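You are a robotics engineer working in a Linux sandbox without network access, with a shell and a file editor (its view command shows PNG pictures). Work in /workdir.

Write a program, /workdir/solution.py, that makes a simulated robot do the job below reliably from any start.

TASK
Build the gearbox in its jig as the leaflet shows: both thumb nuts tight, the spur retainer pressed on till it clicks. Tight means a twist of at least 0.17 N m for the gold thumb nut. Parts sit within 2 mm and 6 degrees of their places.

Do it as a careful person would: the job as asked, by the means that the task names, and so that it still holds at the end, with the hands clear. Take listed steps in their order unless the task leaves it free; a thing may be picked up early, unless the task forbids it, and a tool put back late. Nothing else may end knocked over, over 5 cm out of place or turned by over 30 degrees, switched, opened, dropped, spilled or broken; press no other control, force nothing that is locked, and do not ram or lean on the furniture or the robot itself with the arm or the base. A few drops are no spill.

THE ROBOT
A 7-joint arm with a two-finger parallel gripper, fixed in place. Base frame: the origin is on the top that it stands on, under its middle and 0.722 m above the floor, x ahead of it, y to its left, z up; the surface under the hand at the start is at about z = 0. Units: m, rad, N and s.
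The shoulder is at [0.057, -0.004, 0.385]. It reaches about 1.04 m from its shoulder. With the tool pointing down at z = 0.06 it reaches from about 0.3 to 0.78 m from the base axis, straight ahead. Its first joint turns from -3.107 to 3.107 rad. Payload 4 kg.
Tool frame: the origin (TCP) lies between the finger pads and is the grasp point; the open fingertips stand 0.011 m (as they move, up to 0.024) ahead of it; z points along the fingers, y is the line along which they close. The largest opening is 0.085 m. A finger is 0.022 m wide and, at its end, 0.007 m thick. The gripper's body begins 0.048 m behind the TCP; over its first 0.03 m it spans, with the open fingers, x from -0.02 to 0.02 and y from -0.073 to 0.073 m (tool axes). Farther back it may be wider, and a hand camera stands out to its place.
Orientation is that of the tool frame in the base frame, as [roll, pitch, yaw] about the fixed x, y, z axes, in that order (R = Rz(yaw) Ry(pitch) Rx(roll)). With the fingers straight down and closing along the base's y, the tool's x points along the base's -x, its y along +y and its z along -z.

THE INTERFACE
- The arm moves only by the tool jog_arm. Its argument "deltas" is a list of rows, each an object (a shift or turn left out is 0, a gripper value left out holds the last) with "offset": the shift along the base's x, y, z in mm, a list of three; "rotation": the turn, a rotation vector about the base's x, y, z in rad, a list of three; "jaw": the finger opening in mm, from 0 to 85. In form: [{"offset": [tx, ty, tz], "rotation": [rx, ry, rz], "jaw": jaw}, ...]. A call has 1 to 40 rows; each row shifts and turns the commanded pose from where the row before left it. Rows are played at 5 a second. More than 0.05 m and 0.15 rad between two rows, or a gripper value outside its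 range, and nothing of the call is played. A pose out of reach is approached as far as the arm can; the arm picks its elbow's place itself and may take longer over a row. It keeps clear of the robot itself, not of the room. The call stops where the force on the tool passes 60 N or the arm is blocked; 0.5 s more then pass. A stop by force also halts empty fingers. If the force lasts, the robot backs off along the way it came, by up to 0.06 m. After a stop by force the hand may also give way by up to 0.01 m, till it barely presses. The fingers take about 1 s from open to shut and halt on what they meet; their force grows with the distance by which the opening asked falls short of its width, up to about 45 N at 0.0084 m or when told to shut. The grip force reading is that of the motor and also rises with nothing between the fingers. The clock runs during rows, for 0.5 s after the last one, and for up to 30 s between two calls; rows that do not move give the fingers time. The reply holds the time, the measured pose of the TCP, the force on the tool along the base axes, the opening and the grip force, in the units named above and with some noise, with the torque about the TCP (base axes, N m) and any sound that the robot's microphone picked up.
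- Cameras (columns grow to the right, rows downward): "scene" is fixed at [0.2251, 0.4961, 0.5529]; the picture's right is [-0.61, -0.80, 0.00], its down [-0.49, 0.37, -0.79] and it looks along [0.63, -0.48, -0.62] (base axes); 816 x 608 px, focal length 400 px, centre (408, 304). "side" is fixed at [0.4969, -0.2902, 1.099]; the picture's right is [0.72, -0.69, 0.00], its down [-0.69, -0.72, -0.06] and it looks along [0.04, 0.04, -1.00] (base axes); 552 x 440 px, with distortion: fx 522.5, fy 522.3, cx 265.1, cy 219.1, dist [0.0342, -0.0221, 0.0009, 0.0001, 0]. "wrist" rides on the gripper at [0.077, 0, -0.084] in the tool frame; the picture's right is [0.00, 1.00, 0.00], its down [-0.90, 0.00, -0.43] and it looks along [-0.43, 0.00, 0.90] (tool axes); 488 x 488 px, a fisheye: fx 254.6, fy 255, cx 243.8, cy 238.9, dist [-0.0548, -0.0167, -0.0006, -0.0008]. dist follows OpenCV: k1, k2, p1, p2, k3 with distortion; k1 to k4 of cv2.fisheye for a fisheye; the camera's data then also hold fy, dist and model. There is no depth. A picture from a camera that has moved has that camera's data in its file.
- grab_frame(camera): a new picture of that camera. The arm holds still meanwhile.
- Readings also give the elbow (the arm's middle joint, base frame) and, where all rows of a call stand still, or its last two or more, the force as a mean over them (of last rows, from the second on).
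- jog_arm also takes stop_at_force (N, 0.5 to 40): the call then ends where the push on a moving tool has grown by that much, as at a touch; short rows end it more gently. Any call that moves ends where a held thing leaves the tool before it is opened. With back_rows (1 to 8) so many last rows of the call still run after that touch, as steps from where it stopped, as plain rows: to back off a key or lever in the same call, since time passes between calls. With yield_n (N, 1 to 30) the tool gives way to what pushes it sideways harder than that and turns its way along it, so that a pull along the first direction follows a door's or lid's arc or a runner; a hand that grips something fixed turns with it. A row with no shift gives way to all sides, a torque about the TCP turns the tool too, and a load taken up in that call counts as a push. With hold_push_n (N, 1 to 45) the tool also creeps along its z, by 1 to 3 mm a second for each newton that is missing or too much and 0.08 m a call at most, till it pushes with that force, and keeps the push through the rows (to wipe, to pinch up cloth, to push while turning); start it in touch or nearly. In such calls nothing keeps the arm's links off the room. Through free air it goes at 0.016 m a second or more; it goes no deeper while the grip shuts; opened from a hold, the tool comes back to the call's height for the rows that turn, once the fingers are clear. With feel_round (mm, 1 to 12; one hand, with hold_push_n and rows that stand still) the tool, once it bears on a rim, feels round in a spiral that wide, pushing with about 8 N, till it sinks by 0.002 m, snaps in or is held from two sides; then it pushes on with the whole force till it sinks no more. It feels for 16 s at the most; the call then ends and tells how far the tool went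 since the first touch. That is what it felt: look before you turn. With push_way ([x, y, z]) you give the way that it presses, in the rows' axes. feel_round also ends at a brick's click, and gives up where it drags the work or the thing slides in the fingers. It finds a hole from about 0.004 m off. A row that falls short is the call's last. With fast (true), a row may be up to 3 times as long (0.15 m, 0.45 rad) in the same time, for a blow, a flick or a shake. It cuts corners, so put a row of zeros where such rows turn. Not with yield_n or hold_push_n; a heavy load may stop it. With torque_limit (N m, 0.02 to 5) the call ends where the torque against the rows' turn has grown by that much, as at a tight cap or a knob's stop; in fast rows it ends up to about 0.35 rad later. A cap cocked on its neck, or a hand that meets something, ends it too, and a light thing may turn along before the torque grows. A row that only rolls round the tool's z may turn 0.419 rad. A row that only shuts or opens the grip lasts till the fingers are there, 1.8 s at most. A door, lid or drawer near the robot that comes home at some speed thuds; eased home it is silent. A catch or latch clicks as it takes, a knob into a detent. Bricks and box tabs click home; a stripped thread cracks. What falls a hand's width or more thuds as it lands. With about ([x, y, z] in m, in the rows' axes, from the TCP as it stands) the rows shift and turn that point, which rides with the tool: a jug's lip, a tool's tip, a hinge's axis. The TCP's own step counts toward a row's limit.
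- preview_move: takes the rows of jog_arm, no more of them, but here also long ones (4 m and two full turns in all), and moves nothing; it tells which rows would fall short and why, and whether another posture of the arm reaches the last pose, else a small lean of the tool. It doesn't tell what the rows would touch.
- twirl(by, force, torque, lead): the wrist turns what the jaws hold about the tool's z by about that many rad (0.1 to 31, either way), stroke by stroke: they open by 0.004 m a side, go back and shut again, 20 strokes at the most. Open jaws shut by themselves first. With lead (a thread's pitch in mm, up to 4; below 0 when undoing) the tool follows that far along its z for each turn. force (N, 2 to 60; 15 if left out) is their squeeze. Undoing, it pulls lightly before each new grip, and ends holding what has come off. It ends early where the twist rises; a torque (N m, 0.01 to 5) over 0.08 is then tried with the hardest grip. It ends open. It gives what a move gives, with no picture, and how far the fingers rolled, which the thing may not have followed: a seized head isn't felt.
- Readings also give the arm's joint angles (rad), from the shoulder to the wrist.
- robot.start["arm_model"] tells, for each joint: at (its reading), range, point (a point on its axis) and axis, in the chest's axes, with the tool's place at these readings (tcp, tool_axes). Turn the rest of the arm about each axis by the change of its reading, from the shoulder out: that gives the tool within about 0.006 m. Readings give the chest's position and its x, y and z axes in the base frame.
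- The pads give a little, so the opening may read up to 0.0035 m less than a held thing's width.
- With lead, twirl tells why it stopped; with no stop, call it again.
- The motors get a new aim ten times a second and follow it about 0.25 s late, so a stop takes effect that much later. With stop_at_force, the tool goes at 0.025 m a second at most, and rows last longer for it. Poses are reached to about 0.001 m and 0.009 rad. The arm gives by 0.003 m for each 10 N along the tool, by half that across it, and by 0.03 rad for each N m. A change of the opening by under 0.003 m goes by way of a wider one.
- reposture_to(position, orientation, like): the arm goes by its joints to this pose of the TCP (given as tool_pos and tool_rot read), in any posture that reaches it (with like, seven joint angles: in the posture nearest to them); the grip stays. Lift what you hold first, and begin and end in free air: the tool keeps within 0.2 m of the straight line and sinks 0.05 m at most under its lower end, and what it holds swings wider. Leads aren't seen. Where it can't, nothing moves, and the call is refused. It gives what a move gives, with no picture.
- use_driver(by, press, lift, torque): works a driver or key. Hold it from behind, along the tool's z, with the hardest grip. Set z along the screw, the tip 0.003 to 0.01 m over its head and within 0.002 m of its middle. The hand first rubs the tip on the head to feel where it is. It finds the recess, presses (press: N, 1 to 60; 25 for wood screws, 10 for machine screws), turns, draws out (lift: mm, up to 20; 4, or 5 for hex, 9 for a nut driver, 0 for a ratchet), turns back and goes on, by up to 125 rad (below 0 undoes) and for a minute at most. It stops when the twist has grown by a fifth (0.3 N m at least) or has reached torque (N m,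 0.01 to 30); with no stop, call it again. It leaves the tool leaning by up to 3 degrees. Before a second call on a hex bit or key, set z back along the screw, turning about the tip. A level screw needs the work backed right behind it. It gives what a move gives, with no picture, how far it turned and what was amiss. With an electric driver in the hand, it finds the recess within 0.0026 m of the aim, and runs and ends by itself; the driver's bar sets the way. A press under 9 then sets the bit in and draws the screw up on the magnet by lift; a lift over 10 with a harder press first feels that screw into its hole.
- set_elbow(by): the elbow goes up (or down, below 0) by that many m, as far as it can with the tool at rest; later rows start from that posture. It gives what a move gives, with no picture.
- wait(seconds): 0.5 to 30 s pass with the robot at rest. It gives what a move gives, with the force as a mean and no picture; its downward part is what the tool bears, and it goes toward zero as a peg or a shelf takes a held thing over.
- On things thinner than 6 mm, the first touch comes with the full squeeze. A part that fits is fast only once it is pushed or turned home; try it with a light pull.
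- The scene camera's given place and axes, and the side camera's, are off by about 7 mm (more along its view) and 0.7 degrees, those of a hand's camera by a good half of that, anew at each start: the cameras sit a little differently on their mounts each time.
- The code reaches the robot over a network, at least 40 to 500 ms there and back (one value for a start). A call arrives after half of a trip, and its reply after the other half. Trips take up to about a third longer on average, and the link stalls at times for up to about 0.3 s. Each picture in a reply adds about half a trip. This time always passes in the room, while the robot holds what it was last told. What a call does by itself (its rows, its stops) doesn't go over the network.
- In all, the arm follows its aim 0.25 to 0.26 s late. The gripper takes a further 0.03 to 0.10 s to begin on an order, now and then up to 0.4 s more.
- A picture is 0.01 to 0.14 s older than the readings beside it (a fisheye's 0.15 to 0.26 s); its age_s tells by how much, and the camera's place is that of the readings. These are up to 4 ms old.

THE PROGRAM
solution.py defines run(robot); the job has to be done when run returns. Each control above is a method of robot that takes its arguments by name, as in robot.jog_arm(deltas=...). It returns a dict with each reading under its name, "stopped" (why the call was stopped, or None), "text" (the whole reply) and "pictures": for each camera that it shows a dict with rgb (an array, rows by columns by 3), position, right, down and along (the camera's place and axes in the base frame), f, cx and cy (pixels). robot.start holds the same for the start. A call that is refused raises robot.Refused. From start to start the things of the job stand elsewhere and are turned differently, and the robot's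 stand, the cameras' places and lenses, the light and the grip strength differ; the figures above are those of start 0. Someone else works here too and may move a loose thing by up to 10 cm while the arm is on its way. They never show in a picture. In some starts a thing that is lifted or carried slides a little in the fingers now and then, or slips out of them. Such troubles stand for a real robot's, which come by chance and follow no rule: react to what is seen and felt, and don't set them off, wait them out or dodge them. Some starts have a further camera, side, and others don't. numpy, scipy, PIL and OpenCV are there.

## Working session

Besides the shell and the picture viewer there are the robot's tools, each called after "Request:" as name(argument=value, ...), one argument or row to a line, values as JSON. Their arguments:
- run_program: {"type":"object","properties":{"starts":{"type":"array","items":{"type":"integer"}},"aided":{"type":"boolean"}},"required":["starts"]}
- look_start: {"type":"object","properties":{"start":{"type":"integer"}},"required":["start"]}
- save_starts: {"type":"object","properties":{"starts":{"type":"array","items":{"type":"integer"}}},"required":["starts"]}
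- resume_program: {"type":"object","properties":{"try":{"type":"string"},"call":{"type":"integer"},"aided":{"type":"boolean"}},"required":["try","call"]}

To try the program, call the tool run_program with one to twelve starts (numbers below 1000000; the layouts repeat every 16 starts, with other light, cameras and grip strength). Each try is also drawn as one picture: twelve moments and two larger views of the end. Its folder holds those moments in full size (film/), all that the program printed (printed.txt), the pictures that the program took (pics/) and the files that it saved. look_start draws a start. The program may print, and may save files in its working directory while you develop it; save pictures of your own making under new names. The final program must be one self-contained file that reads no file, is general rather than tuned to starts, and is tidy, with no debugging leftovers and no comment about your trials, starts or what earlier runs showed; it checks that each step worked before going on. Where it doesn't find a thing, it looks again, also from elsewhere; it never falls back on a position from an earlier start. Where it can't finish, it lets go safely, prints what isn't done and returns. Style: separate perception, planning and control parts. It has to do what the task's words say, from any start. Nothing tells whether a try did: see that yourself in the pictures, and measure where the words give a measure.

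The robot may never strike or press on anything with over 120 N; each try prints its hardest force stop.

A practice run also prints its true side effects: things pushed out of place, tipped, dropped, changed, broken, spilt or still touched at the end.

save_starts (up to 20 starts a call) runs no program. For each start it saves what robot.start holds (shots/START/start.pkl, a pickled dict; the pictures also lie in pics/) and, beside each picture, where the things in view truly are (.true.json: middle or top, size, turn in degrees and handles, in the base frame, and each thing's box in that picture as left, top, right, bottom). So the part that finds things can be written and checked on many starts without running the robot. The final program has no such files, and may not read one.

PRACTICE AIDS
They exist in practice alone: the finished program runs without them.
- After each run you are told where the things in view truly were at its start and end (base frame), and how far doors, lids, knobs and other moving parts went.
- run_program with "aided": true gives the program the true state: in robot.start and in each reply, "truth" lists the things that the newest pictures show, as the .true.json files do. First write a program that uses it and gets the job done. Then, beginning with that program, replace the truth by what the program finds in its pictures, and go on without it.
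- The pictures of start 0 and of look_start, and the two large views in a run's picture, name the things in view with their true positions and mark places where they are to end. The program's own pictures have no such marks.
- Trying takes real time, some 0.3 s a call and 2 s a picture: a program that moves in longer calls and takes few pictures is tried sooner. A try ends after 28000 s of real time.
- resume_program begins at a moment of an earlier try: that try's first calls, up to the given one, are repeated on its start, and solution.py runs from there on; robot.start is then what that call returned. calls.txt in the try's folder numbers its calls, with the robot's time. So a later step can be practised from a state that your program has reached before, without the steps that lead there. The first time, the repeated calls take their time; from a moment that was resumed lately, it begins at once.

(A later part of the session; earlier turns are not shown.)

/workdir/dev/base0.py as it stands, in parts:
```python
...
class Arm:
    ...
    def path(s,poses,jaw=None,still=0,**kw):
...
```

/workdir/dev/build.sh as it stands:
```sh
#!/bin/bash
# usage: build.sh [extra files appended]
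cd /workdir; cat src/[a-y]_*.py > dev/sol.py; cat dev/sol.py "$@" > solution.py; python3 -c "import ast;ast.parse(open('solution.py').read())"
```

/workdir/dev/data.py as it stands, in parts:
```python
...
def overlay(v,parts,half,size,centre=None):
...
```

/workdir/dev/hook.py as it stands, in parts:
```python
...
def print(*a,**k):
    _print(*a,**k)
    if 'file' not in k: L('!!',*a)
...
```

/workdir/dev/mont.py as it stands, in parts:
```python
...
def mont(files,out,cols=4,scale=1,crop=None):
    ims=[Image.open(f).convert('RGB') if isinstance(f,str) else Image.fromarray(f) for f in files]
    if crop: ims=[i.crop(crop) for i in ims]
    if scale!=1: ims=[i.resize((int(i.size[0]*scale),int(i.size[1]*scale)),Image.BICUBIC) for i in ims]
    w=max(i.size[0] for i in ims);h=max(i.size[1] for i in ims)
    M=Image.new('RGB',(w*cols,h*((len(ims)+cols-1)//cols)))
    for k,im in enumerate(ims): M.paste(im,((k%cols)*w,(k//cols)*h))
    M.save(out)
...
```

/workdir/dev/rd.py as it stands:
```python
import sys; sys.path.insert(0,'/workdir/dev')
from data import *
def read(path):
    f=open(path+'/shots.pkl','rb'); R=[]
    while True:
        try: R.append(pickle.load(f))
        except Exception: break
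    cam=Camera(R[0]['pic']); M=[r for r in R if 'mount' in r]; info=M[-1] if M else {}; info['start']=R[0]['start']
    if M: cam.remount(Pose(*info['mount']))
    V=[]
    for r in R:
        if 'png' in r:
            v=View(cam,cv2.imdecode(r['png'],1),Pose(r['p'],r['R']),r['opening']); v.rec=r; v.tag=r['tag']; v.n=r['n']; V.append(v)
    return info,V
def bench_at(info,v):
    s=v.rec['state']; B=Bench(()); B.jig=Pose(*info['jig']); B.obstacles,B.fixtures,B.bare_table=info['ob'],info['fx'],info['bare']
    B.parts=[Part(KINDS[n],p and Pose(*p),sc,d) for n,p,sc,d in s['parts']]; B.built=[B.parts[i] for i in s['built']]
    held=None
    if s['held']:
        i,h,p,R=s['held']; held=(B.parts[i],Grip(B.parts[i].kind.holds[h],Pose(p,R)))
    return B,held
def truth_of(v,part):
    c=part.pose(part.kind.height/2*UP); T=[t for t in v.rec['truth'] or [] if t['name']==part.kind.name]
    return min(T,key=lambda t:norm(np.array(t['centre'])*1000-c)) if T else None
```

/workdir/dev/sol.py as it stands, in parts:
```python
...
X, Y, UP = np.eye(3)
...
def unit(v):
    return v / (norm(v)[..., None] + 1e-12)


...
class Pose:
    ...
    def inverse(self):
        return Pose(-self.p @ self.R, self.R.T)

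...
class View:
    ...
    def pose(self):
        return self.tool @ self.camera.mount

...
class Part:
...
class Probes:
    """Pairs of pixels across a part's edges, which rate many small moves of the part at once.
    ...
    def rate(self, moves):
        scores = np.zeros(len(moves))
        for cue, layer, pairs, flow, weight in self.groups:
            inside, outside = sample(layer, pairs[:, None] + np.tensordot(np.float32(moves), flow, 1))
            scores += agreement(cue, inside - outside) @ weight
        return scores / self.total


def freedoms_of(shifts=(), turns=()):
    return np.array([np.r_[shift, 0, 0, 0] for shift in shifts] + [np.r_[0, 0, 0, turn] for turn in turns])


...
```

View /workdir/start0/pics/000_scene.png

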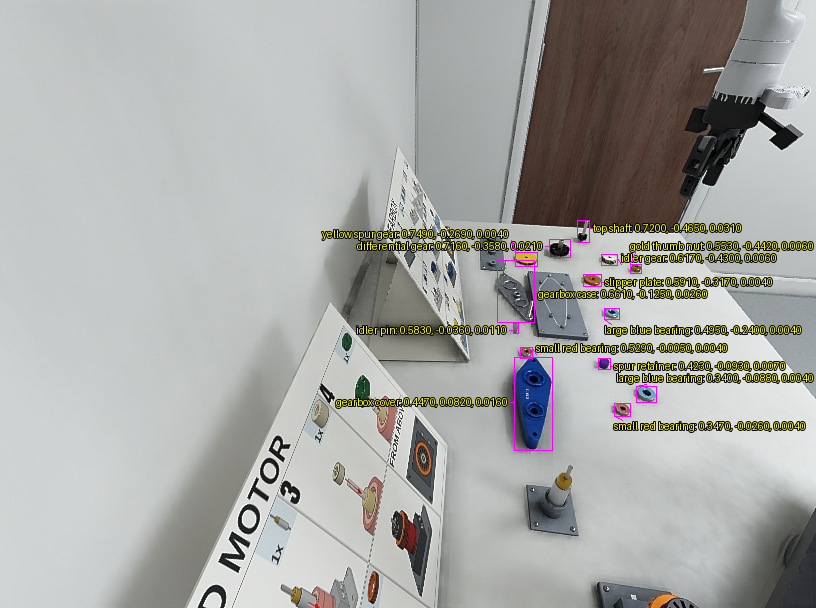

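```bash
cd /workdir && ls runs && cut -c1-230 runs/012_start8/log.txt | grep -v "creep True" | head -170
```

```text
002_start1
003_start8
004_start8
006_start8
007_start8
008_start8
009_start8
010_start0
010_start3
010_start9
011_start1
011_start10
011_start11
011_start13
011_start14
011_start15
011_start2
011_start3
011_start5
011_start6
011_start7
011_start9
012_start12
012_start4
012_start8
013_start8
  86.1 mapped jig [440.9 195.2  12. ] -0.0 bare 0 cpu 6
 120.2  inspect #22 idler pin True guess [485.3 248.3  11. ] 0.00 | idler pin s0.54 at [485.6 248.1  11. ] tilt 0 ERR [-0.4  0.1  0. ] ttilt 0
 120.2 mapped jig [440.9 195.2  12. ] -0.0 bare 589 cpu 26
 120.2 ===== 0 gearbox case call 70 cpu 26
 120.2  plan direct True w 16 lean 0 tip 10.2 q [ 0.8  0.9  0.   1.9 -0.   0.3 -0.8]
 129.5   refit #23 confirm True gearbox case s0.47 at [361.2 322.5  25.5] tilt 0 ERR [ 0.2 -0.5 -0.5] ttilt 0 dyaw -0.2
 139.4   grasp True 16 16.1 42.9 F [0.1 0.2 0.1]
 144.0   held #24 d [ 0.  -0.1 -0. ] [-0.   0.  -0.6] gearbox case s0.44 at [441.  195.4  66.6] tilt 0 ERR [ 1.   0.4 -0.4] ttilt 0 dyaw 0.4 | prior  [ 1.   0.3 -0.4] ttilt 0 dyaw -0.2
 153.6   touch [ 0.9 -0.1  3.2] F [ 0.1 -0.8 -2.5]
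 157.5   refit #25 seat True gearbox case s0.51 at [441.7 195.5  37.5] tilt 0 ERR [ 0.7  0.5 -0.5] ttilt 0 dyaw -0.3
 157.5 ===== 1 large blue bearing call 96 cpu 29
 162.1   refit #26 measure_hosts True gearbox case s0.45 at [441.2 195.5  37.5] tilt 0 ERR [ 0.2  0.5 -0.5] ttilt 0 dyaw -0.1
 162.1  plan direct True w 28 lean 0 tip 3.6 q [ 0.8  0.9  0.   2.3 -0.  -0.1 -0.3]
 168.7   refit #27 confirm False large blue bearing s0.01 at [270.1 222.7   4. ] tilt 0 ERR [23.1 63.7 -0. ] ttilt 0
 168.7 !! large blue bearing: it is not where it was seen
 180.7  inspect #29 large blue bearing False guess [272.4 218.1   4. ] 0.00 | large blue bearing s0.00 at [262.8 228.    4. ] tilt 0 ERR [15.8 69.   0. ] ttilt 0
 194.8  inspect #33 large blue bearing True guess [246.7 159.4   4. ] 0.63 | large blue bearing s0.60 at [246.9 159.    4. ] tilt 0 ERR [-0.1 -0.   0. ] ttilt 0
 200.3   refit #34 measure_hosts True gearbox case s0.49 at [441.2 194.7  37.5] tilt 0 ERR [ 0.2 -0.3 -0.5] ttilt 0 dyaw -0.2
 200.3  plan direct True w 28 lean 10 tip 3.6 q [ 0.7  0.9  0.   2.4 -0.4  0.1  0.3]
 211.6   refit #35 confirm True large blue bearing s0.66 at [246.7 159.8   4. ] tilt 0 ERR [-0.3  0.8  0. ] ttilt 0
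 221.1   grasp True 28 27.9 42.6 F [-0.1 -0.1  0.2]
 228.0   held #36 d [-0.1  0.  -0. ] [0. 0. 0.] large blue bearing s0.56 at [474.2 194.5  49.2] tilt 0 ERR [ 0.2 -0.5  0.2] ttilt 0 | prior  [ 0.3 -0.5  0.2] ttilt 0
 236.3   touch [0.1 0.8 3.6] F [-0.4 -0.1  1.3]
 240.2   refit #37 seat True large blue bearing s0.71 at [474.  195.6  25. ] tilt 0 ERR [0.  0.6 0. ] ttilt 0
 240.2 ===== 2 small red bearing call 152 cpu 34
 244.8   refit #38 measure_hosts True gearbox case s0.38 at [441.1 195.2  37.5] tilt 0 ERR [ 0.1  0.2 -0.5] ttilt 0 dyaw -0.2
 244.8  plan direct True w 22 lean 0 tip 3.6 q [ 0.1  0.9  0.   2.2 -0.   0.1  0.9]
 249.4   refit #39 confirm True small red bearing s0.55 at [405.2  44.8   4. ] tilt 0 ERR [-0.8 -0.2  0. ] ttilt 0
 259.5   grasp True 22 21.6 42.8 F [-0.   0.  -0.1]
 265.5   held #40 d [-0.3  0.   0. ] [0. 0. 0.] small red bearing s0.51 at [406.7 195.   49.1] tilt 0 ERR [-0.3  0.   0.1] ttilt 0 | prior  [-0.   0.2  0.1] ttilt 0
 274.6   touch [ 0.2 -0.9  2.9] F [-0.8  0.6  0.2]
 278.5   refit #41 seat True small red bearing s0.73 at [407.3 195.   25. ] tilt 0 ERR [0.3 0.  0. ] ttilt 0
 278.5 ===== 3 idler pin call 181 cpu 36
 283.0   refit #42 measure_hosts True gearbox case s0.35 at [441.8 195.   37.5] tilt 0 ERR [ 0.8  0.  -0.5] ttilt 0 dyaw -0.7
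 283.0  plan direct True w 8 lean 0 tip 14.0 q [ 0.5  1.   0.   1.7 -0.   0.5  0.5]
 289.6   refit #43 confirm True idler pin s0.66 at [485.3 248.4  11. ] tilt 0 ERR [-0.7  0.4  0. ] ttilt 0
 297.4   grasp True 8 7.7 42.5 F [-0.1  0.1 -0.1]
 301.6   held #44 d [ 4.5 -0.   1.1] [-0.  14.7 -0. ] idler pin s0.37 at [435.4 196.6  58.7] tilt 15 ERR [ 0.4  1.6 -1.3] ttilt 0 | prior  [-0.6  0.2  0.1] ttilt 0
 310.8   touch [-0.3 -0.4  8.9] F [-0.8 -0.9  0.9]
 310.8   >> jog_arm the tool went since the first touch: [0.0002, 0.0026, -0.0051] / stopped in row 10: it sank and bears again, or is held from two sides F [-0.7, -0.5, 0.3]
 316.5   press 12 {'feel_round': 3} [437.8 202.4  60.7] F [0.4 1.3 7.5] open 7.7
 319.0   touch [-0.1 -0.3  4. ] F [ 0.   1.2 -0.3]
 322.9   refit #45 seat True idler pin s0.62 at [436.5 199.6  32. ] tilt 0 ERR [3.5 5.6 0. ] ttilt 0
 322.9 ===== 4 idler gear call 211 cpu 39
 326.8   refit #46 measure_hosts False gearbox case s0.26 at [440.4 194.6  37.5] tilt 0 ERR [ 0.4  0.6 -0.5] ttilt 0 dyaw -0.2
 326.8  plan direct True w 31 lean 0 tip 2.0 q [ 0.1  0.9  0.   2.  -0.   0.2  0.9]
 331.5   refit #47 confirm True idler gear s0.61 at [462.9  58.9   6. ] tilt 0 ERR [-0.1  0.9  0. ] ttilt 0
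 341.6   grasp True 31 30.7 43.2 F [0.1 0.  1.6]
 348.1   held #48 d [-0.6  0.   0. ] [0. 0. 0.] idler gear s0.56 at [434.7 195.2  68.8] tilt 0 ERR [ 0.7  0.2 -0.2] ttilt 1 | prior  [ 1.3  0.3 -0.2] ttilt 1
 358.5   touch [ 0.1 -0.1  3. ] F [ 0.1 -0.5  0.8]
 362.4   refit #49 seat True idler gear s0.62 at [433.9 194.4  35. ] tilt 0 ERR [-0.1 -0.6  0. ] ttilt 0
 362.4 ===== 5 differential gear call 240 cpu 41
 366.5   refit #50 measure_hosts True large blue bearing s0.66 at [472.8 194.   25. ] tilt 0 ERR [-0.2  0.   0. ] ttilt 0
 366.5  plan direct True w 12 lean 0 tip 24.0 q [ 0.1  1.1  0.   1.2 -0.   0.8 -0.2]
 373.5   refit #51 confirm True differential gear s0.54 at [674.9  32.4  21. ] tilt 0 ERR [-0.1 -0.6  0. ] ttilt 0
 381.1   grasp True 12 12.1 43.3 F [-0.2 -0.1  0. ]
 382.6   >> reposture_to stopped: the held thing left the tool F [0.5, 1.1, 0.4]
 385.1 !! differential gear: it slipped out of the fingers
 396.8  inspect #53 differential gear False guess [502.8 182.6  14. ] 0.00 | differential gear s0.15 at [494.3 191.9  30.4] tilt 128 ERR [-123.7   81.9    9.4] ttilt 0
 421.1  inspect #57 differential gear True guess [617.1 110.   14. ] 0.53 | differential gear s0.58 at [618.1 109.7  21. ] tilt 0 ERR [ 0.1 -0.3  0. ] ttilt 0
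 426.1   refit #58 measure_hosts True large blue bearing s0.66 at [473.1 193.9  25. ] tilt 0 ERR [ 0.1 -0.1  0. ] ttilt 0
 426.1  plan direct True w 12 lean 0 tip 24.0 q [ 0.2  1.   0.   1.4 -0.   0.7 -1.4]
 432.4   refit #59 confirm True differential gear s0.55 at [617.6 109.6  21. ] tilt 0 ERR [-0.4 -0.4  0. ] ttilt 0
 439.8   grasp True 12 12.0 43.1 F [-0.1  0.2 -0.1]
 446.2   held #60 d [ 8.2  0.  -8.5] [ 0.  14.4  0. ] differential gear s0.49 at [476.2 192.8  82.1] tilt 14 ERR [ 3.2 -1.2  8.1] ttilt 1 | prior  [0.4 0.  0.2] ttilt 1
 455.1   touch [ 0.5 -0.4 17.8] F [-0.1 -0.6 -0.2]
 455.1   >> jog_arm the tool went since the first touch: [0.001, -0.0013, -0.0003] F [1.4, 1.2, 4.7]
 472.4   press 12 {'feel_round': 3} [476.6 191.5  76.1] F [ 0.8 -0.3  7.3] open 12.0
 474.7   touch [ 0.  -0.2 18.3] F [-0.7 -0.2  0.5]
 476.3 !! differential gear: it did not go into its place
 480.7   held #61 d [ 0.2 -0.  -0. ] [0. 0. 0.] differential gear s0.73 at [584.6  50.7  56. ] tilt 0 ERR [ 4.6 -2.3  7. ] ttilt 14 | prior  [ 4.5 -2.2  7. ] ttilt 14
 484.8   touch [ 0.7  0.8 15.2] F [0.5 0.  0.9]
 491.8   refit #62 measure_hosts True large blue bearing s0.68 at [472.6 195.   25. ] tilt 0 ERR [-0.4  0.   0. ] ttilt 0
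 491.8  plan direct True w 12 lean 0 tip 24.0 q [ 0.1  1.   0.   1.6 -0.   0.6 -0.2]
 497.0   refit #63 confirm True differential gear s0.52 at [575.4  56.6  21. ] tilt 0 ERR [ 0.4 -0.4  0. ] ttilt 0
 506.5   grasp True 12 12.2 42.8 F [ 0.2  0.2 -0.1]
 512.1   held #64 d [ 7.9 -0.  -5.6] [-0.  17.3 -0. ] differential gear s0.56 at [474.6 195.   78.7] tilt 17 ERR [2.6 0.  4.7] ttilt 1 | prior  [1.1 0.1 0.1] ttilt 1
 521.2   touch [ 1.1 -0.3 14.7] F [-0.4 -0.2  0.6]
 521.2   >> jog_arm the tool went since the first touch: [0.001, -0.0011, -0.0002] F [2.4, 1.7, 4.3]
 538.6   press 12 {'feel_round': 3} [480.4 193.1  75.5] F [ 1.1 -0.4  7.3] open 12.2
 541.0   touch [-0.1 -0.6 14.9] F [0.6 0.6 0.2]
 542.9 !! differential gear: it did not go into its place
 547.0   held #65 d [ 0.  0. -0.] [0. 0. 0.] differential gear s0.70 at [500.9  15.   56.4] tilt 0 ERR [ 3.9 -0.   3.4] ttilt 18 | prior  [ 3.9 -0.   3.4] ttilt 18
 551.4   touch [ 0.5 -0.1 12.2] F [0.4 0.1 0.3]
 558.1   refit #66 measure_hosts True large blue bearing s0.67 at [472.7 194.2  25. ] tilt 0 ERR [-0.3  0.2  0. ] ttilt 0
 558.1  plan direct True w 12 lean 0 tip 24.0 q [ 0.   0.9  0.   1.9 -0.   0.4 -0.2]
 563.6   refit #67 confirm True differential gear s0.43 at [496.9  14.6  21. ] tilt 0 ERR [-3.1  1.6  0. ] ttilt 24
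 573.1   grasp True 12 11.7 43.1 F [-0.1  0.2  0.2]
 578.8   held #68 d [ 9.3  0.  -8.3] [-0.  12.6 -0. ] differential gear s0.48 at [477.5 194.1  81.9] tilt 13 ERR [ 2.5  0.1 10.9] ttilt 13 | prior  [-2.3  0.5  3.2] ttilt 13
 583.1   creep False [ 0.7 -0.5  3.6] F [ 0.3 -0.4  0.7]
 584.4   touch [ 0.8 -0.4 21.6] F [0.2 0.3 1.1]
 584.4   >> jog_arm the tool went since the first touch: [-0.0025, 0.0019, -0.0003] F [-1.6, -1.9, 10.0]
 601.6   press 12 {'feel_round': 3} [471.4 195.8  80.7] F [ 0.2 -0.3  7.4] open 11.7
 604.1   touch [-0.3  1.1 21.1] F [0.3 0.2 0.4]
 605.8 !! differential gear: it did not go into its place
 610.2   held #69 d [-0.1  0.   0. ] [0. 0. 0.] differential gear s0.73 at [500.6  14.9  56.3] tilt 0 ERR [ 4.6 -0.1 10.3] ttilt 24 | prior  [ 4.7 -0.1 10.3] ttilt 24
 614.0   touch [ 0.2  0.4 18.3] F [-0.4  0.1 -0.1]
 620.7   refit #70 measure_hosts True large blue bearing s0.69 at [473.9 195.3  25. ] tilt 0 ERR [-0.1  0.3  0. ] ttilt 0
 620.7  plan direct True w 12 lean 0 tip 24.0 q [ 0.   0.9  0.   1.9 -0.   0.4  0.9]
 625.6   refit #71 confirm True differential gear s0.36 at [494.8  16.8  21. ] tilt 0 ERR [-2.2  1.8  0. ] ttilt 24
 635.1   grasp True 12 12.1 42.9 F [ 0.3 -0.2  0.8]
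 641.1   held #72 d [-5.1 -0.   0. ] [0. 0. 0.] differential gear s0.40 at [469.4 193.5  74.3] tilt 0 ERR [1.4 0.5 0.3] ttilt 0 | prior  [6.  2.7 0.3] ttilt 0
 649.9   touch [0.4 0.1 3. ] F [ 0.5 -0.1  0.3]
 653.8   refit #73 seat True differential gear s0.41 at [473.7 194.5  42. ] tilt 0 ERR [ 0.7 -0.5  0. ] ttilt 0
 653.8 ===== 6 top shaft call 411 cpu 48
 658.5   refit #74 measure_hosts True small red bearing s0.67 at [406.7 194.7  25. ] tilt 0 ERR [ 0.7 -0.3  0. ] ttilt 0
 658.5  plan direct True w 8 lean 0 tip 35.0 q [ 0.2  1.3  0.   0.6 -0.   1.2  0.3]
 666.7   refit #75 confirm True top shaft s0.47 at [752.9 124.8  31. ] tilt 0 ERR [-0.1  0.8 -0. ] ttilt 0
 676.5   grasp True 8 7.8 42.9 F [-0.2  0.   0.1]
 685.0   held #76 d [  8.3   0.  -15. ] [0.  8.1 0. ] top shaft s0.50 at [410.1 197.   98.7] tilt 8 ERR [ 4.1  2.  14.7] ttilt 0 | prior  [ 0.6  0.1 -0. ] ttilt 0
 688.2   creep False [1.  0.2 7.2] F [ 0.5  1.1 -0.1]
 689.4   touch [ 0.9 -0.5 25.4] F [0.8 0.2 0.5]
 689.4   >> jog_arm the tool went since the first touch: [-0.0083, -0.0044, -0.0069] / stopped in row 10: it sank and bears again, or is held from two sides F [0.8, -0.9, 1.9]
 701.0   press 12 {'feel_round': 3} [397.4 189.4  82. ] F [-0.1  0.   7.4] open 7.6
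 703.5   touch [-1.1 -0.6 16.9] F [ 0.1 -0.8 -0.1]
 703.5   >> jog_arm the tool went since the first touch: [0.0001, -0.003, -0.0009] F [1.7, -0.4, 6.8]
 720.8   press 12 {'feel_round': 3} [396.8 185.5  79.8] F [-0.5 -0.2  7.4] open 7.6
 722.9   touch [-0.3  0.2 14.8] F [-0.3  0.   0.3]
 722.9   >> jog_arm the tool went since the first touch: [-0.0075, -0.0049, -0.0054] / stopped in row 10: it sank and bears again, or is held from two sides F [-0.2, 0.1, 1.2]
 730.4   press 12 {'feel_round': 3} [386.3 179.6  73.2] F [ 0.7 -0.4  7.2] open 7.6
 732.9   touch [ 0.1 -0.2  8.9] F [0.  0.1 0.3]
 735.3 !! top shaft: it did not go into its place
 738.5   held #77 d [-3.9  0.   0. ] [0. 0. 0.] top shaft s0.45 at [509.5  24.9  66.6] tilt 0 ERR [ 2.5  1.9 13.6] ttilt 17 | prior  [ 5.7  4.  13.1] ttilt 17
 742.1   touch [-0.6 -0.9 21.4] F [ 0.1 -0.2  1. ]
 749.5   refit #78 measure_hosts True small red bearing s0.72 at [408.3 195.9  25. ] tilt 0 ERR [ 0.3 -0.1  0. ] ttilt 0
 749.5  plan direct True w 8 lean 0 tip 35.0 q [ 0.1  0.9  0.   1.8 -0.   0.4  1. ]
 754.6   refit #79 confirm False top shaft s0.01 at [518.5  20.3  31. ] tilt 0 ERR [-28.5 -31.7  22. ] ttilt 99
 754.6 !! top shaft: it is not where it was seen
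 770.2  inspect #81 top shaft True guess [512.2  26.2  14. ] 0.00 | top shaft s0.47 at [546.6  51.4   9.6] tilt 99 ERR [-0.4 -0.6  0.6] ttilt 99
 776.6   refit #82 measure_hosts True small red bearing s0.70 at [408.6 195.6  25. ] tilt 0 ERR [ 0.6 -0.4  0. ] ttilt 0
 776.6  plan direct False w 8 lean 60 tip 35.0 q [0.3 1.5 0.  0.6 0.2 1.7 0.3]
 785.8   refit #83 confirm True top shaft s0.50 at [549.4  54.5   9.6] tilt 99 ERR [2.4 2.5 0.6] ttilt 99
 785.8  plan direct False w 8 lean 65 tip 35.0 q [0.3 1.4 0.  0.8 0.2 1.5 0.3]
 789.2   refit #84 confirm True top shaft s0.50 at [549.5  54.7   9.6] tilt 99 ERR [2.5 2.7 0.6] ttilt 99
 798.9   grasp True 8 7.5 43.1 F [ 0.  -0.   0.2]
 814.9   held #85 d [-0.9 -0.  -0. ] [0. 0. 0.] top shaft s0.11 at [536.5  39.2  65.2] tilt 0 ERR [-2.5 -0.8  2.2] ttilt 1 | prior  [-2.2 -0.5  3.1] ttilt 1
 819.4   touch [ 0.5  0.1 11.6] F [0.2 0.3 1. ]
 830.2   refit #86 measure_hosts True small red bearing s0.71 at [408.2 196.1  25. ] tilt 0 ERR [0.2 0.1 0. ] ttilt 0
 830.2  plan direct True w 8 lean 0 tip 35.0 q [ 0.1  0.9  0.   1.7 -0.   0.5  0.9]
 835.7   refit #87 confirm True top shaft s0.33 at [539.4  41.   31. ] tilt 0 ERR [0.4 1.  0. ] ttilt 0
 845.2   grasp True 8 7.7 43.1 F [-0.  -0.2  0. ]
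 849.9   held #88 d [-1.3 -0.   0. ] [0. 0. 0.] top shaft s0.47 at [407.4 194.4  83.8] tilt 0 ERR [ 0.4 -0.6 -0.2] ttilt 0 | prior  [ 1.1  0.5 -0.2] ttilt 0
 859.6   touch [ 0.1 -0.1  3. ] F [-0.4  0.3 -0.2]
 863.5   refit #89 seat True top shaft s0.31 at [408.1 196.8  52. ] tilt 0 ERR [0.1 0.8 0. ] ttilt 0
 863.5 ===== 7 gearbox cover call 523 cpu 53
 867.3   refit #90 measure_hosts True gearbox case s0.41 at [441.6 195.3  37.5] tilt 0 ERR [-0.4  0.3 -0.5] ttilt 0 dyaw 0.3
 867.3  plan direct True w 59 lean 0 tip 15.0 q [ 1.4  0.9  0.   2.2 -0.   0.1  1.3]
 876.1   refit #91 confirm True gearbox cover s0.60 at [159.1 317.9  15.5] tilt 0 ERR [ 0.1 -0.1 -0.5] ttilt 0 dyaw 0.1
 883.0   grasp True 59 58.9 41.8 F [ 0.4 -0.2  0.1]
 892.6   held #92 d [-0.2 -0.2  0. ] [0.  0.  0.3] gearbox cover s0.43 at [441.4 195.1 118.3] tilt 0 ERR [ 0.4  0.1 -0.7] ttilt 0 dyaw -0.9 | prior  [ 0.6 -0.  -0.7] ttilt 0 dyaw -0.6
 907.8   touch [ 0.2 -0.1  3.1] F [ 0.1 -0.8  0.7]
 911.7   refit #93 seat True gearbox cover s0.47 at [442.6 195.4  36.5] tilt 0 ERR [ 0.6  0.4 -0.5] ttilt 0 dyaw -0.3
 911.7 ===== 8 gold thumb nut call 552 cpu 56
 918.5   refit #94 measure_hosts True gearbox cover s0.48 at [442.  195.6  36.5] tilt 0 ERR [ 0.   0.6 -0.5] ttilt 0 dyaw -0.1
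 918.5  plan direct True w 22 lean 0 tip 3.0 q [ 0.6  1.   0.   1.5 -0.   0.6  0.3]
 924.7   refit #95 confirm True gold thumb nut s0.62 at [502.3 296.4   6. ] tilt 0 ERR [-0.7  0.4 -0. ] ttilt 0
 934.3   grasp True 22 21.1 42.3 F [-0.2  0.1  0.1]
 939.3   held #96 d [-3.3 -0.   0.6] [  0.  -14.8  -0. ] gold thumb nut s0.66 at [517.8 194.   88.4] tilt 15 ERR [-1.2 -2.  -0.6] ttilt 1 | prior  [ 0.1 -0.8  0.2] ttilt 1
 948.5   touch [ 0.1  0.4 18.4] F [-0.2 -0.7  0.9]
 948.5   >> jog_arm the tool went since the first touch: [-0.0034, -0.0002, -0.0106] / stopped in row 10: it sank and bears again, or is held from two sides F [1.6, 0.1, -1.6]
 956.5   press 12 {'feel_round': 3} [512.9 193.1  79.6] F [-1.1 -1.5  7.4] open 21.1
 959.3   touch [-0.2 -0.3  7.9] F [-0.4  0.   0.2]
 959.3   >> twirl fingers rolled: 7.505 / strokes: 3 / stopped: the grip shut on nothing F [0.7, 0.0, 0.5]
 997.0   >> twirl fingers rolled: 0.0 / strokes: 0 / stopped: the jaws are shut, and hold nothing F [-0.3, 0.3, -1.0]
 999.2   >> twirl fingers rolled: 0.0 / strokes: 0 / stopped: the jaws are shut, and hold nothing F [0.4, -0.6, 0.5]
1001.4   >> twirl fingers rolled: 0.0 / strokes: 0 / stopped: the jaws are shut, and hold nothing F [0.2, -0.4, -0.3]
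1003.6   >> twirl fingers rolled: 0.0 / strokes: 0 / stopped: the jaws are shut, and hold nothing F [0.2, -0.1, 0.4]
1005.7 !! gold thumb nut: it did not come tight
1025.7  inspect #99 gold thumb nut False guess [514.7 190.7   6. ] 0.00 | gold thumb nut s0.19 at [518.5 196.2  69. ] tilt 0 ERR [-0.5  0.2 10. ] ttilt 0
1059.4  inspect #104 gold thumb nut False guess [764.3 395.2  14. ] 0.31 | gold thumb nut s0.16 at [758.2 405.1  14. ] tilt 0 ERR [134.2 180.1   8. ] ttilt 0
```

```bash
cd /workdir && cut -c1-200 runs/012_start8/log.txt | grep -v "creep True" | sed -n 171,215p; echo; grep -n "twirl" runs/012_start12/log.txt runs/012_start4/log.txt | cut -c1-220 | head -20; grep -n -i "twirl\|rolled" runs/009_start8/printed.txt | cut -c1-300 | head -20; ls runs/009_start8 runs/012_start8; tail -5 runs/009_start8/calls.txt | cut -c1-200
```

```text
1080.7  inspect #106 gold thumb nut False guess [503.1 296.6   6. ] 0.66 | gold thumb nut s0.01 at [492.6 300.1   6. ] tilt 0 ERR [-26.4 104.1 -53. ] ttilt 0
1094.5  inspect #108 gold thumb nut False guess [-102.7  283.1    6. ] 0.18 | gold thumb nut s0.02 at [-101.2  277.2    6. ] tilt 0 ERR [-620.2   81.2  -53. ] ttilt 0
1118.6  inspect #111 gold thumb nut False guess [-39.6 257.5   6. ] 0.13 | gold thumb nut s0.16 at [-31.3 267.8   6. ] tilt 0 ERR [-550.3   71.8  -53. ] ttilt 0
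1196.0  inspect #125 gold thumb nut False guess [721.7 193.9  14. ] 0.12 | gold thumb nut s0.12 at [709.6 187.8  20.7] tilt 75 ERR [ 85.6 -37.2  14.7] ttilt 0
1274.4   REFUSED reposture_to [0.04765763876920623, 0.3241094838823977, 0.2752751742158027] it found no way there; nothing moved
1274.4   REFUSED reposture_to [-0.071, 0.38110000000000005, 0.3103] it found no way there; nothing moved
1274.4   REFUSED reposture_to [0.044778696797309975, 0.39971028499253153, 0.33] it found no way there; nothing moved
1278.8  inspect #139 gold thumb nut False guess [-75.9 259.4   6. ] 0.13 | gold thumb nut s0.00 at [-76.8 249.8   6. ] tilt 0 ERR [-595.8   53.8  -53. ] ttilt 0
1278.8 !! Stopped because the gold thumb nut was not found. Not built in: gold thumb nut, gold thumb nut, large blue bearing, small red bearing, slipper plate, yellow spur gear, spur retainer.
1281.7 end cpu 81

runs/012_start12/log.txt:203:1005.3   >> twirl fingers rolled: 2.269 / strokes: 2 / stopped: the grip shut on nothing F [-0.4, -0.8, 0.4]
runs/012_start12/log.txt:204:1026.8   >> twirl fingers rolled: 15.882 / strokes: 8 F [0.3, 0.7, -0.2]
runs/012_start12/log.txt:205:1099.3   >> twirl fingers rolled: 15.708 / strokes: 6 F [-1.0, 0.6, -0.8]
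runs/012_start12/log.txt:206:1169.1   >> twirl fingers rolled: 15.708 / strokes: 6 F [0.0, -0.8, 0.9]
runs/012_start12/log.txt:207:1238.6   >> twirl fingers rolled: 15.708 / strokes: 6 F [0.6, -0.3, -0.1]
runs/012_start12/log.txt:222:1383.9   >> twirl fingers rolled: 14.835 / strokes: 6 F [-0.9, 0.4, 0.7]
runs/012_start12/log.txt:223:1444.9   >> twirl fingers rolled: 15.708 / strokes: 6 F [-0.1, 0.5, -0.4]
runs/012_start12/log.txt:224:1515.4   >> twirl fingers rolled: 7.575 / strokes: 5 / stopped: the twist at the wrist rose to the torque asked for F [0.3, -0.8, -0.1]
runs/012_start12/log.txt:242:1640.0   >> twirl fingers rolled: 4.189 / strokes: 2 / stopped: the grip shut on nothing F [0.8, -0.4, 1.4]
runs/012_start12/log.txt:243:1663.2   >> twirl fingers rolled: 0.017 / strokes: 1 / stopped: the grip shut on nothing F [0.6, 0.3, -0.5]
runs/012_start12/log.txt:244:1677.1   >> twirl fingers rolled: 0.0 / strokes: 0 / stopped: the jaws are shut, and hold nothing F [-0.6, 0.2, -0.2]
runs/012_start12/log.txt:245:1679.3   >> twirl fingers rolled: 0.0 / strokes: 0 / stopped: the jaws are shut, and hold nothing F [0.5, -0.5, -0.4]
runs/012_start12/log.txt:246:1681.4   >> twirl fingers rolled: 0.0 / strokes: 0 / stopped: the jaws are shut, and hold nothing F [0.5, 0.6, -1.0]
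runs/012_start12/log.txt:270:1936.5   >> twirl fingers rolled: 16.755 / strokes: 6 F [0.7, 0.0, 0.8]
runs/012_start12/log.txt:271:1999.2   >> twirl fingers rolled: 15.708 / strokes: 6 F [0.3, 1.1, -0.1]
runs/012_start12/log.txt:272:2069.6   >> twirl fingers rolled: 15.708 / strokes: 6 F [-1.1, -0.5, -1.4]
runs/012_start12/log.txt:273:2139.7   >> twirl fingers rolled: 15.708 / strokes: 6 F [0.4, -0.2, -0.1]
runs/012_start12/log.txt:274:2209.8   >> twirl fingers rolled: 15.708 / strokes: 6 F [0.1, 0.3, 0.4]
50:  >> 371.0 ['fingers rolled: 15.708', 'strokes: 6']
51:twirl t 371.0 p [-0.9 -0.6  4.6] e [0. 0. 0.] [0. 0. 0.] F [ 0.1 -0.1  0.1] T [-0.01, 0.02, 0.03] open 32.6 0.1
53:  >> 441.7 ['fingers rolled: 15.708', 'strokes: 6']
54:twirl t 441.7 p [-1.1  0.1  2.5] e [0. 0. 0.] [0. 0. 0.] F [ 0.2 -0.1  0.1] T [0.01, -0.03, 0.02] open 32.6 0.0
56:  >> 490.1 ['fingers rolled: 6.51', 'strokes: 5', 'stopped: the twist at the wrist rose to the torque asked for']
57:twirl t 490.1 p [-1.5 -1.5  1. ] e [0. 0. 0.] [0. 0. 0.] F [-0.   0.3 -0.2] T [0.01, -0.02, 0.02] open 32.6 0.1
64:  >> 581.8 ['fingers rolled: 15.882', 'strokes: 6']
65:twirl t 581.8 p [0.5 0.3 3.8] e [0. 0. 0.] [0. 0. 0.] F [ 0.2 -0.2  0.1] T [0.02, 0.01, 0.0] open 32.1 0.1
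67:  >> 653.1 ['fingers rolled: 15.708', 'strokes: 6']
68:twirl t 653.1 p [-0.3  0.3  1. ] e [0. 0. 0.] [0. 0. 0.] F [ 0.  -0.  -0.1] T [-0.02, 0.0, -0.02] open 32.1 0.1
70:  >> 701.1 ['fingers rolled: 6.301', 'strokes: 5', 'stopped: the twist at the wrist rose to the torque asked for']
71:twirl t 701.1 p [ 0.3  0.2 -0.5] e [0. 0. 0.] [0. 0. 0.] F [ 0. -0.  0.] T [0.02, 0.01, 0.02] open 32.1 0.2
runs/009_start8:
calls.txt
film
film.png
pics
printed.txt
shots.pkl
solution.py

runs/012_start8:
calls.txt
film
film.png
log.txt
pics
printed.txt
shots.pkl
solution.py
410 942.7 s grab_frame
411 943.0 s grab_frame
412 943.9 s jog_arm
413 947.9 s reposture_to
414 948.1 s grab_frame
```

```bash
cd /workdir && sed -n 60,124p dev/exp_full.py | cut -c1-260; tail -40 runs/009_start8/printed.txt | cut -c1-260
```

```text
    def jaw(s,mm,still=1): return s.take(s.r.jog_arm(deltas=[{'jaw':mm}]+[{}]*still))
    def wait(s,t=.5): return s.take(s.r.wait(seconds=t))
    def shot(s,tag,cam='wrist'):
        r=s.r.grab_frame(camera=cam); pic=dict(r['pictures'][cam]); pic.update(tag=tag,p=s.mp/1000,R=s.mR,q=s.q,truth=r.get('truth'),opening=s.last['opening'])
        s.log.append(pic); return pic
    def save(s): pickle.dump(s.log,open('shots.pkl','wb'))
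def reach(w): return np.interp(w,[0,10,20,30,40,50,60,70,85],[24,24.4,24.2,23.5,22.4,20.8,18.9,16.2,10.9])
J=np.array([440.9,195.3,12])
def tr(a,name,near):
    L=[t for t in a.r.grab_frame(camera='side')['truth'] if name in t['name']]
    if not L: return None
    t=min(L,key=lambda t:np.linalg.norm(np.array(t['centre'][:2])*1000-near[:2]))
    return (np.array(t['centre'])*1000-J).round(1),t['yaw'],t['tilt'],np.array(t['foot_top_z'])*1000-12
def step(a,name,xy,w,tip,x,z,entry,hd=0,lean=0,hd2=0):
    print('=====',name)
    R=attitude(hd,lean); c=np.r_[xy,0]
    a.travel(c+[0,0,100]-attitude(hd)[:,0]*(40+lean*100),R); a.jaw(min(85,w+12)); a.shot('pre '+name)
    g=c+UP*tip-R[:,2]*reach(w)+R[:,0]*(9 if lean else 0)+UP*2*np.sin(lean)
    a.line(g+UP*45); a.line(g,still=1); a.exact(g,R,.5,2); a.jaw(max(0,w-9),2); a.show('grip',g)
    off=a.mR.T@(c-a.mp); a.shot('grip '+name)
    a.line(g+UP*80,still=1); a.shot('lift '+name)
    R2=attitude(hd2,lean); t=J+[x,0,z]-R2@off
    a.travel(t+UP*(entry+25),R2); a.line(t+UP*(entry+3),still=1); a.exact(t+UP*(entry+3),R2,.4,3); a.show('above',t); a.shot('above '+name)
    a.line(a.p-UP*(entry+6),step=2,stop_at_force=5); a.show('touch',t)
    if a.mp[2]-t[2]>1.5 and 'nut' not in name and 'ret' not in name:
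        a.take(a.r.jog_arm(deltas=[{}]*10,hold_push_n=12,feel_round=3,push_way=[0,0,-1])); a.sync(); a.show('felt',t)
        if a.mp[2]-t[2]>1:
            a.line(a.p-UP*(a.mp[2]-t[2]+4),step=2,stop_at_force=8); a.show('touch',t)
    if 'nut' in name:
        for k in range(3):
            r=a.take(a.r.twirl(by=20,force=20,torque=.25,lead=2)); a.sync(); a.show('twirl',t); print(tr(a,name,t))
            if 'twist' in ' '.join(a.extra): break
    if 'ret' in name:
        for k in range(12):
            a.line(a.p-UP*1.5,still=2); a.show('press',t)
            if a.F[2]>35 or a.extra: break
        a.line(a.mp)
    a.jaw(w+8); a.line(a.p+UP*50); a.travel(J+[x,0,z+70]-attitude(hd2)[:,0]*40,attitude(hd2)); a.jaw(85); a.shot('post '+name); print(tr(a,name,t))
    a.line(a.p+UP*30)
def run(robot):
    a=Arm(robot)
    try:
        a.travel([400,200,300],attitude(-1))
        step(a,'case',[361+6,323],55,.8,6,0,8)
        for hd in (-1.57,-1):
            R=attitude(hd,-.5); a.travel(J+[0,0,40]-R[:,2]*50,R); a.shot('side')
        a.line(a.p+UP*30)
        step(a,'blue',[272,218],28,4.4,33,9,4)
        step(a,'red',[406,45],22,4.4,-34,9,4)
        step(a,'pin',[486,248],8,11,-7,9,8)
        step(a,'idler gear',[463,58],31,3,-7,17,14)
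        step(a,'shaft',[753,124],8,35,-34,9,8)
        step(a,'diff',[675,33],12,27,33,9,8)
        R=attitude(-1.57,-.5); a.travel(J+[0,0,60]-R[:,2]*50,R); a.shot('side')
        a.line(a.p+UP*30)
        step(a,'cover',[159-8*.875,318+8*.485],55,8,8,9,62,hd=np.radians(151))
        step(a,'nut',[503,296],22,3,77,36,15,hd=-1.57)
        step(a,'nut',[624,225],22,3,-77,36,15)
        step(a,'blue',[239,94],28,3,33,36,15,hd=.5,lean=-.4,hd2=.5)
        step(a,'red',[336,-27],22,4.4,-34,36,35)
        step(a,'slipper',[773,407],38,1,-34,44,27,hd=.3,lean=.45)
        step(a,'yellow',[691,200],53,1.5,-34,52,19)
        step(a,'retainer',[398,97],17,2,-34,60,11)
        R=attitude(-1.57,-.5); a.travel(J+[0,0,70]-R[:,2]*50,R); a.shot('side')
    finally: a.save()
===== red
posture [-0.114  0.634  0.     2.545  0.    -0.037  0.114] [-0.553  0.74  -0.597  2.529 -1.489 -0.389  1.574]
  >> 772.2 ['stopped in row 3: the held thing left the tool; the commanded pose is now the measured one']
grip t 772.2 p [ 1.8 -0.1  3.6] e [ 1.5 -0.2  3. ] [2. 3. 3.] F [-0.  -0.3  4.5] T [0.03, 0.02, 0.0] open 12.5 0.0
above t 786.4 p [ 0.3 -1.2 37.6] e [ 0.2 -1.2 -0. ] [5. 4. 5.] F [0.  0.3 0.2] T [0.03, 0.02, 0.0] open 12.5 0.0
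touch t 791.5 p [ 0.2  0.2 -4.3] e [ 0.1  0.2 -0.9] [5. 4. 5.] F [ 0.6  0.3 -1.1] T [-0.01, -0.01, 0.0] open 12.5 0.1
(array([-35.9,  28.7,  13. ]), 127.0, 0, array([ 9., 17.]))
===== slipper
grip t 809.8 p [-0.   0.8  0. ] e [ 0.5  1.  -0.9] [ 1.  1. -0.] F [0.  0.1 0. ] T [-0.03, 0.0, -0.03] open 37.0 33.4
above t 822.0 p [ 0.2  0.1 30.3] e [ 0.2 -0.1  0. ] [-4.  3. -2.] F [-0.1  0.6 -0.1] T [-0.02, 0.0, -0.02] open 37.0 33.3
touch t 824.6 p [ 0.5  0.7 19.5] e [0. 0. 0.] [0. 0. 0.] F [ 0.4 -0.7  0.4] T [-0.01, 0.02, 0.0] open 37.0 34.0
  >> 841.9 ['the tool went since the first touch: [-0.0013, 0.0005, -0.0004]']
felt t 841.9 p [-0.7  1.8 18.7] e [0. 0. 0.] [0. 0. 0.] F [ 0.1 -1.   7.7] T [0.26, -0.01, -0.06] open 37.0 33.3
touch t 843.4 p [-1.1  2.3 19. ] e [0. 0. 0.] [0. 0. 0.] F [ 0.5 -1.6  2.4] T [0.08, 0.01, 0.0] open 37.0 32.9
(array([-72.9, -62.3,  -1. ]), -56.0, 158, array([-15.,  12.]))
===== yellow
grip t 863.7 p [-1.   0.3 -0.6] e [-0.3  0.5 -0.4] [-2. -2.  0.] F [-0.1  0.   0.1] T [-0.01, -0.04, -0.01] open 52.6 42.2
above t 873.7 p [-0.4 -0.5 22.3] e [ 0.9 -0.2  0.7] [-1.  1.  0.] F [ 0.5  0.1 -0.8] T [-0.01, -0.01, -0.06] open 52.6 42.2
touch t 875.5 p [-1.1 -0.6 18.7] e [0. 0. 0.] [0. 0. 0.] F [-0.2  0.1  1.1] T [0.02, 0.0, 0.0] open 52.6 42.0
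  >> 892.8 ['the tool went since the first touch: [0.0, -0.002, 0.0]']
felt t 892.8 p [-0.9 -1.8 18.2] e [0. 0. 0.] [0. 0. 0.] F [0.  0.  7.8] T [0.24, -0.03, 0.02] open 52.6 42.1
touch t 894.2 p [-0.6 -1.5 18.1] e [0. 0. 0.] [0. 0. 0.] F [0.4 0.6 1. ] T [0.03, -0.01, -0.02] open 52.6 41.6
(array([-30.9,  -3.3,  26. ]), -33.0, 70, array([-3., 55.]))
===== retainer
grip t 910.7 p [ 0.  -0.1  0.3] e [ 0.5  0.2 -0.4] [ 1. -4.  3.] F [-0.1 -0.2  0.1] T [-0.01, 0.01, 0.01] open 16.4 33.8
above t 918.5 p [-0.9  0.5 14. ] e [0.3 0.3 0. ] [-2. -2.  1.] F [ 0.6  0.1 -0.1] T [0.03, 0.02, 0.01] open 16.4 34.3
touch t 921.2 p [-1.2  0.1 -3.3] e [-0.  -0.1 -0.3] [-2. -2.  1.] F [ 0.1 -0.5  0.4] T [0.0, 0.0, 0.01] open 16.4 33.8
press t 922.4 p [-1.3  0.2 -4.2] e [-0.1 -0.   0.3] [-1. -2.  3.] F [ 0.1  0.1 -0.1] T [0.0, -0.02, 0.0] open 16.4 34.4
press t 923.7 p [-1.3  0.2 -6.2] e [-0.1 -0.  -0.2] [-3. -2.  2.] F [-0.2 -0.  -0.3] T [0.03, -0.01, 0.01] open 16.4 33.5
press t 925.0 p [-1.1  0.3 -7.6] e [ 0.1  0.1 -0.1] [-3. -2.  2.] F [0.1 0.4 0. ] T [-0.02, -0.01, -0.01] open 16.4 33.7
press t 926.2 p [-1.   0.2 -9.6] e [ 0.2 -0.  -0.6] [-3. -2.  2.] F [-0.2  0.2 -0.6] T [0.0, 0.01, -0.01] open 16.4 33.9
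press t 927.5 p [ -1.2   0.4 -10.7] e [-0.   0.2 -0.2] [-3. -2.  3.] F [0.  0.1 0.2] T [-0.02, 0.0, -0.02] open 16.4 34.2
press t 928.8 p [ -1.1   0.3 -12.7] e [ 0.1  0.1 -0.7] [-3. -2.  1.] F [ 0.2  0.  -0.3] T [0.0, -0.01, 0.0] open 16.4 34.0
press t 930.0 p [ -1.1   0.3 -13.6] e [ 0.1  0.1 -0.1] [-1. -2.  3.] F [ 0.3 -0.5 -0.1] T [0.01, 0.02, 0.01] open 16.4 34.0
press t 931.3 p [ -1.2   0.3 -15.8] e [-0.   0.1 -0.8] [-2. -2.  1.] F [-0.1  0.2  0.1] T [0.01, 0.03, 0.03] open 16.4 33.4
press t 932.6 p [ -1.2   0.2 -16.8] e [-0.  -0.  -0.3] [-2. -2.  1.] F [ 0.3 -0.2 -0.3] T [0.01, 0.01, -0.01] open 16.4 34.1
press t 933.8 p [ -1.2   0.1 -19.1] e [-0.  -0.1 -1.1] [-3. -2.  1.] F [ 0.  -0.1 -0. ] T [0.0, 0.02, -0.02] open 16.4 34.0
press t 935.1 p [ -1.1   0.3 -19.7] e [ 0.1  0.1 -0.2] [-3. -2.  1.] F [ 0.2  0.3 -0.1] T [-0.03, 0.0, 0.03] open 16.4 33.4
press t 936.4 p [ -1.    0.3 -21. ] e [0.2 0.1 0. ] [-3. -2.  1.] F [ 0.2  0.2 -0.1] T [0.04, 0.04, 0.0] open 16.4 33.9
(array([-49.9,   4.7,   9. ]), -64.0, 90, array([-1., 18.]))
```

```bash
cd /workdir && dev/build.sh dev/hook.py && cat > tmp/t20.py <<'E'
import sys; sys.path.insert(0,'/workdir/dev')
from rd import *
ims=[]
for run in ('012_start8','012_start4','012_start12'):
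    info,V=read('runs/'+run)
    for v in V:
        if not v.tag.startswith('carry<seat'): continue
        B,(part,grip)=bench_at(info,v)
        prior=Part(part.kind,v.tool@grip.pose.inverse())
        t=truth_of(v,prior)
        way=unit(np.cross(v.tool.R[:,1],-UP))
        fr=freedoms_of([way]); ticks=np.arange(-10,10.01,.25)
        sc=Probes(prior,[v],fr).rate(ticks[:,None])
        d=(np.array(t['centre'])*1000-prior.pose(prior.kind.height/2*UP)) if t else np.zeros(3)
        print(run[4:],v.n,'%-20s'%part.kind.name,'lean %3.0f'%np.degrees(grip.lean),'true x %5.1f y %5.1f z %5.1f tilt %s'%(d@way,d@v.tool.R[:,1],d[2],t and t['tilt']),'| fit %5.2f s %.2f s0 %.2f'%(ticks[sc.argmax()],sc.max(),sc[40]),'e %.1f'%(ticks[sc.argmax()]-d@way))
        if run=='012_start12': ims.append(overlay(v,[prior],80,322))
mont(ims[:12],'tmp/m.png',4)
E
python3 tmp/t20.py
```

```text
start8 24 gearbox case         lean   0 true x  -1.0 y   0.3 z   0.4 tilt 0 | fit  0.00 s 0.41 s0 0.41 e 1.0
start8 36 large blue bearing   lean  10 true x  -0.1 y  -0.6 z  -0.2 tilt 0 | fit  0.00 s 0.56 s0 0.56 e 0.1
start8 40 small red bearing    lean   0 true x  -0.0 y   0.2 z  -0.1 tilt 0 | fit -0.25 s 0.51 s0 0.51 e -0.2
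start8 44 idler pin            lean   0 true x   0.2 y   0.6 z  -0.1 tilt 0 | fit -1.50 s 0.22 s0 0.19 e -1.7
start8 48 idler gear           lean   0 true x  -1.3 y  -0.1 z   0.2 tilt 1 | fit -0.50 s 0.55 s0 0.54 e 0.8
start8 60 differential gear    lean   0 true x  -0.4 y   0.2 z  -0.2 tilt 1 | fit -0.50 s 0.30 s0 0.26 e -0.1
start8 64 differential gear    lean   0 true x  -1.0 y   0.2 z  -0.1 tilt 1 | fit -0.75 s 0.35 s0 0.31 e 0.3
start8 68 differential gear    lean   0 true x   2.3 y   0.4 z  -3.2 tilt 13 | fit  3.00 s 0.33 s0 0.14 e 0.7
start8 72 differential gear    lean   0 true x  -6.5 y  -0.2 z  -0.3 tilt 0 | fit -5.50 s 0.41 s0 0.11 e 1.0
start8 76 top shaft            lean   0 true x  -0.6 y  -0.2 z   0.0 tilt 0 | fit -1.00 s 0.38 s0 0.37 e -0.4
start8 88 top shaft            lean   0 true x  -1.0 y  -0.7 z   0.2 tilt 0 | fit -1.25 s 0.47 s0 0.30 e -0.3
start8 92 gearbox cover        lean   0 true x  -0.6 y  -0.0 z   0.7 tilt 0 | fit -0.25 s 0.43 s0 0.42 e 0.4
start8 96 gold thumb nut       lean   0 true x   0.5 y  -0.6 z  -0.2 tilt 1 | fit  0.75 s 0.51 s0 0.50 e 0.3
start4 67 gearbox case         lean   0 true x  -0.3 y  -0.4 z  -0.2 tilt 0 | fit  0.00 s 0.38 s0 0.38 e 0.3
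start4 71 large blue bearing   lean   0 true x   0.4 y   0.4 z  -0.7 tilt 0 | fit  0.00 s 0.51 s0 0.51 e -0.4
start4 75 small red bearing    lean   0 true x  -0.2 y   0.2 z   0.0 tilt 0 | fit -0.25 s 0.44 s0 0.43 e -0.1
start4 100 idler pin            lean  20 true x  -2.2 y  -0.4 z   0.3 tilt 1 | fit -8.75 s 0.42 s0 0.17 e -6.6
start4 104 idler gear           lean   0 true x  -0.5 y  -0.2 z   0.2 tilt 0 | fit  0.25 s 0.57 s0 0.56 e 0.7
start4 108 differential gear    lean   0 true x  -0.5 y   0.1 z  -0.2 tilt 0 | fit  0.25 s 0.37 s0 0.36 e 0.7
start4 112 differential gear    lean   0 true x  -2.6 y  -0.3 z   0.2 tilt 0 | fit -2.25 s 0.38 s0 0.30 e 0.3
start4 124 differential gear    lean   0 true x   0.0 y   0.6 z   0.0 tilt 0 | fit  1.50 s 0.35 s0 0.28 e 1.5
start4 128 differential gear    lean   0 true x  -0.1 y   0.3 z   0.1 tilt 0 | fit  2.25 s 0.35 s0 0.30 e 2.4
start4 132 differential gear    lean   0 true x  -3.2 y  -0.2 z  -0.0 tilt 0 | fit -2.50 s 0.44 s0 0.20 e 0.7
start4 136 differential gear    lean   0 true x  -3.0 y   0.4 z   0.1 tilt 0 | fit -2.75 s 0.41 s0 0.21 e 0.3
start12 22 gearbox case         lean   0 true x   0.0 y   0.0 z   0.4 tilt 0 | fit  0.00 s 0.39 s0 0.39 e -0.0
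start12 34 large blue bearing   lean   0 true x   0.3 y  -0.5 z  -0.0 tilt 0 | fit  0.50 s 0.62 s0 0.56 e 0.2
start12 38 small red bearing    lean   0 true x  -0.5 y  -0.1 z   0.2 tilt 0 | fit -0.75 s 0.58 s0 0.47 e -0.3
start12 42 idler pin            lean   0 true x  -0.4 y   0.2 z  -0.0 tilt 1 | fit  0.00 s 0.40 s0 0.40 e 0.4
start12 46 idler gear           lean  30 true x  -0.2 y  -0.3 z   0.2 tilt 0 | fit -0.25 s 0.16 s0 0.15 e -0.1
start12 50 idler gear           lean   0 true x  -0.2 y  -0.4 z  -0.1 tilt 0 | fit -0.25 s 0.53 s0 0.53 e -0.0
start12 54 differential gear    lean  10 true x  -0.8 y  -0.2 z  -0.2 tilt 0 | fit  0.25 s 0.47 s0 0.46 e 1.1
start12 58 differential gear    lean   0 true x  -0.4 y  -0.1 z  -0.2 tilt 0 | fit  0.75 s 0.39 s0 0.35 e 1.2
start12 62 differential gear    lean   0 true x  -0.4 y  -0.0 z   0.0 tilt 0 | fit -0.25 s 0.37 s0 0.35 e 0.1
start12 66 differential gear    lean   0 true x  -0.4 y   0.0 z  -0.5 tilt 0 | fit -0.50 s 0.38 s0 0.37 e -0.1
start12 70 differential gear    lean   0 true x  -5.5 y   0.3 z  -0.1 tilt 0 | fit -3.25 s 0.42 s0 0.07 e 2.2
start12 74 differential gear    lean   0 true x  -4.9 y  -0.5 z  -0.1 tilt 1 | fit -3.25 s 0.46 s0 0.09 e 1.7
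start12 78 top shaft            lean   0 true x  -0.7 y   0.1 z   0.0 tilt 0 | fit -1.00 s 0.37 s0 0.32 e -0.3
start12 82 gearbox cover        lean   0 true x   0.1 y  -0.7 z  -0.1 tilt 0 | fit -0.25 s 0.33 s0 0.33 e -0.3
start12 86 gold thumb nut       lean   0 true x  -0.1 y  -0.3 z   0.0 tilt 0 | fit  0.25 s 0.56 s0 0.54 e 0.3
start12 95 gold thumb nut       lean   0 true x   0.4 y  -0.3 z  -0.3 tilt 0 | fit  0.50 s 0.55 s0 0.53 e 0.1
start12 102 gold thumb nut       lean   0 true x  -0.2 y  -0.4 z  -0.4 tilt 0 | fit -1.25 s 0.50 s0 0.49 e -1.0
start12 136 gold thumb nut       lean   0 true x  -0.6 y  -0.1 z   0.2 tilt 180 | fit -1.00 s 0.55 s0 0.46 e -0.4
```

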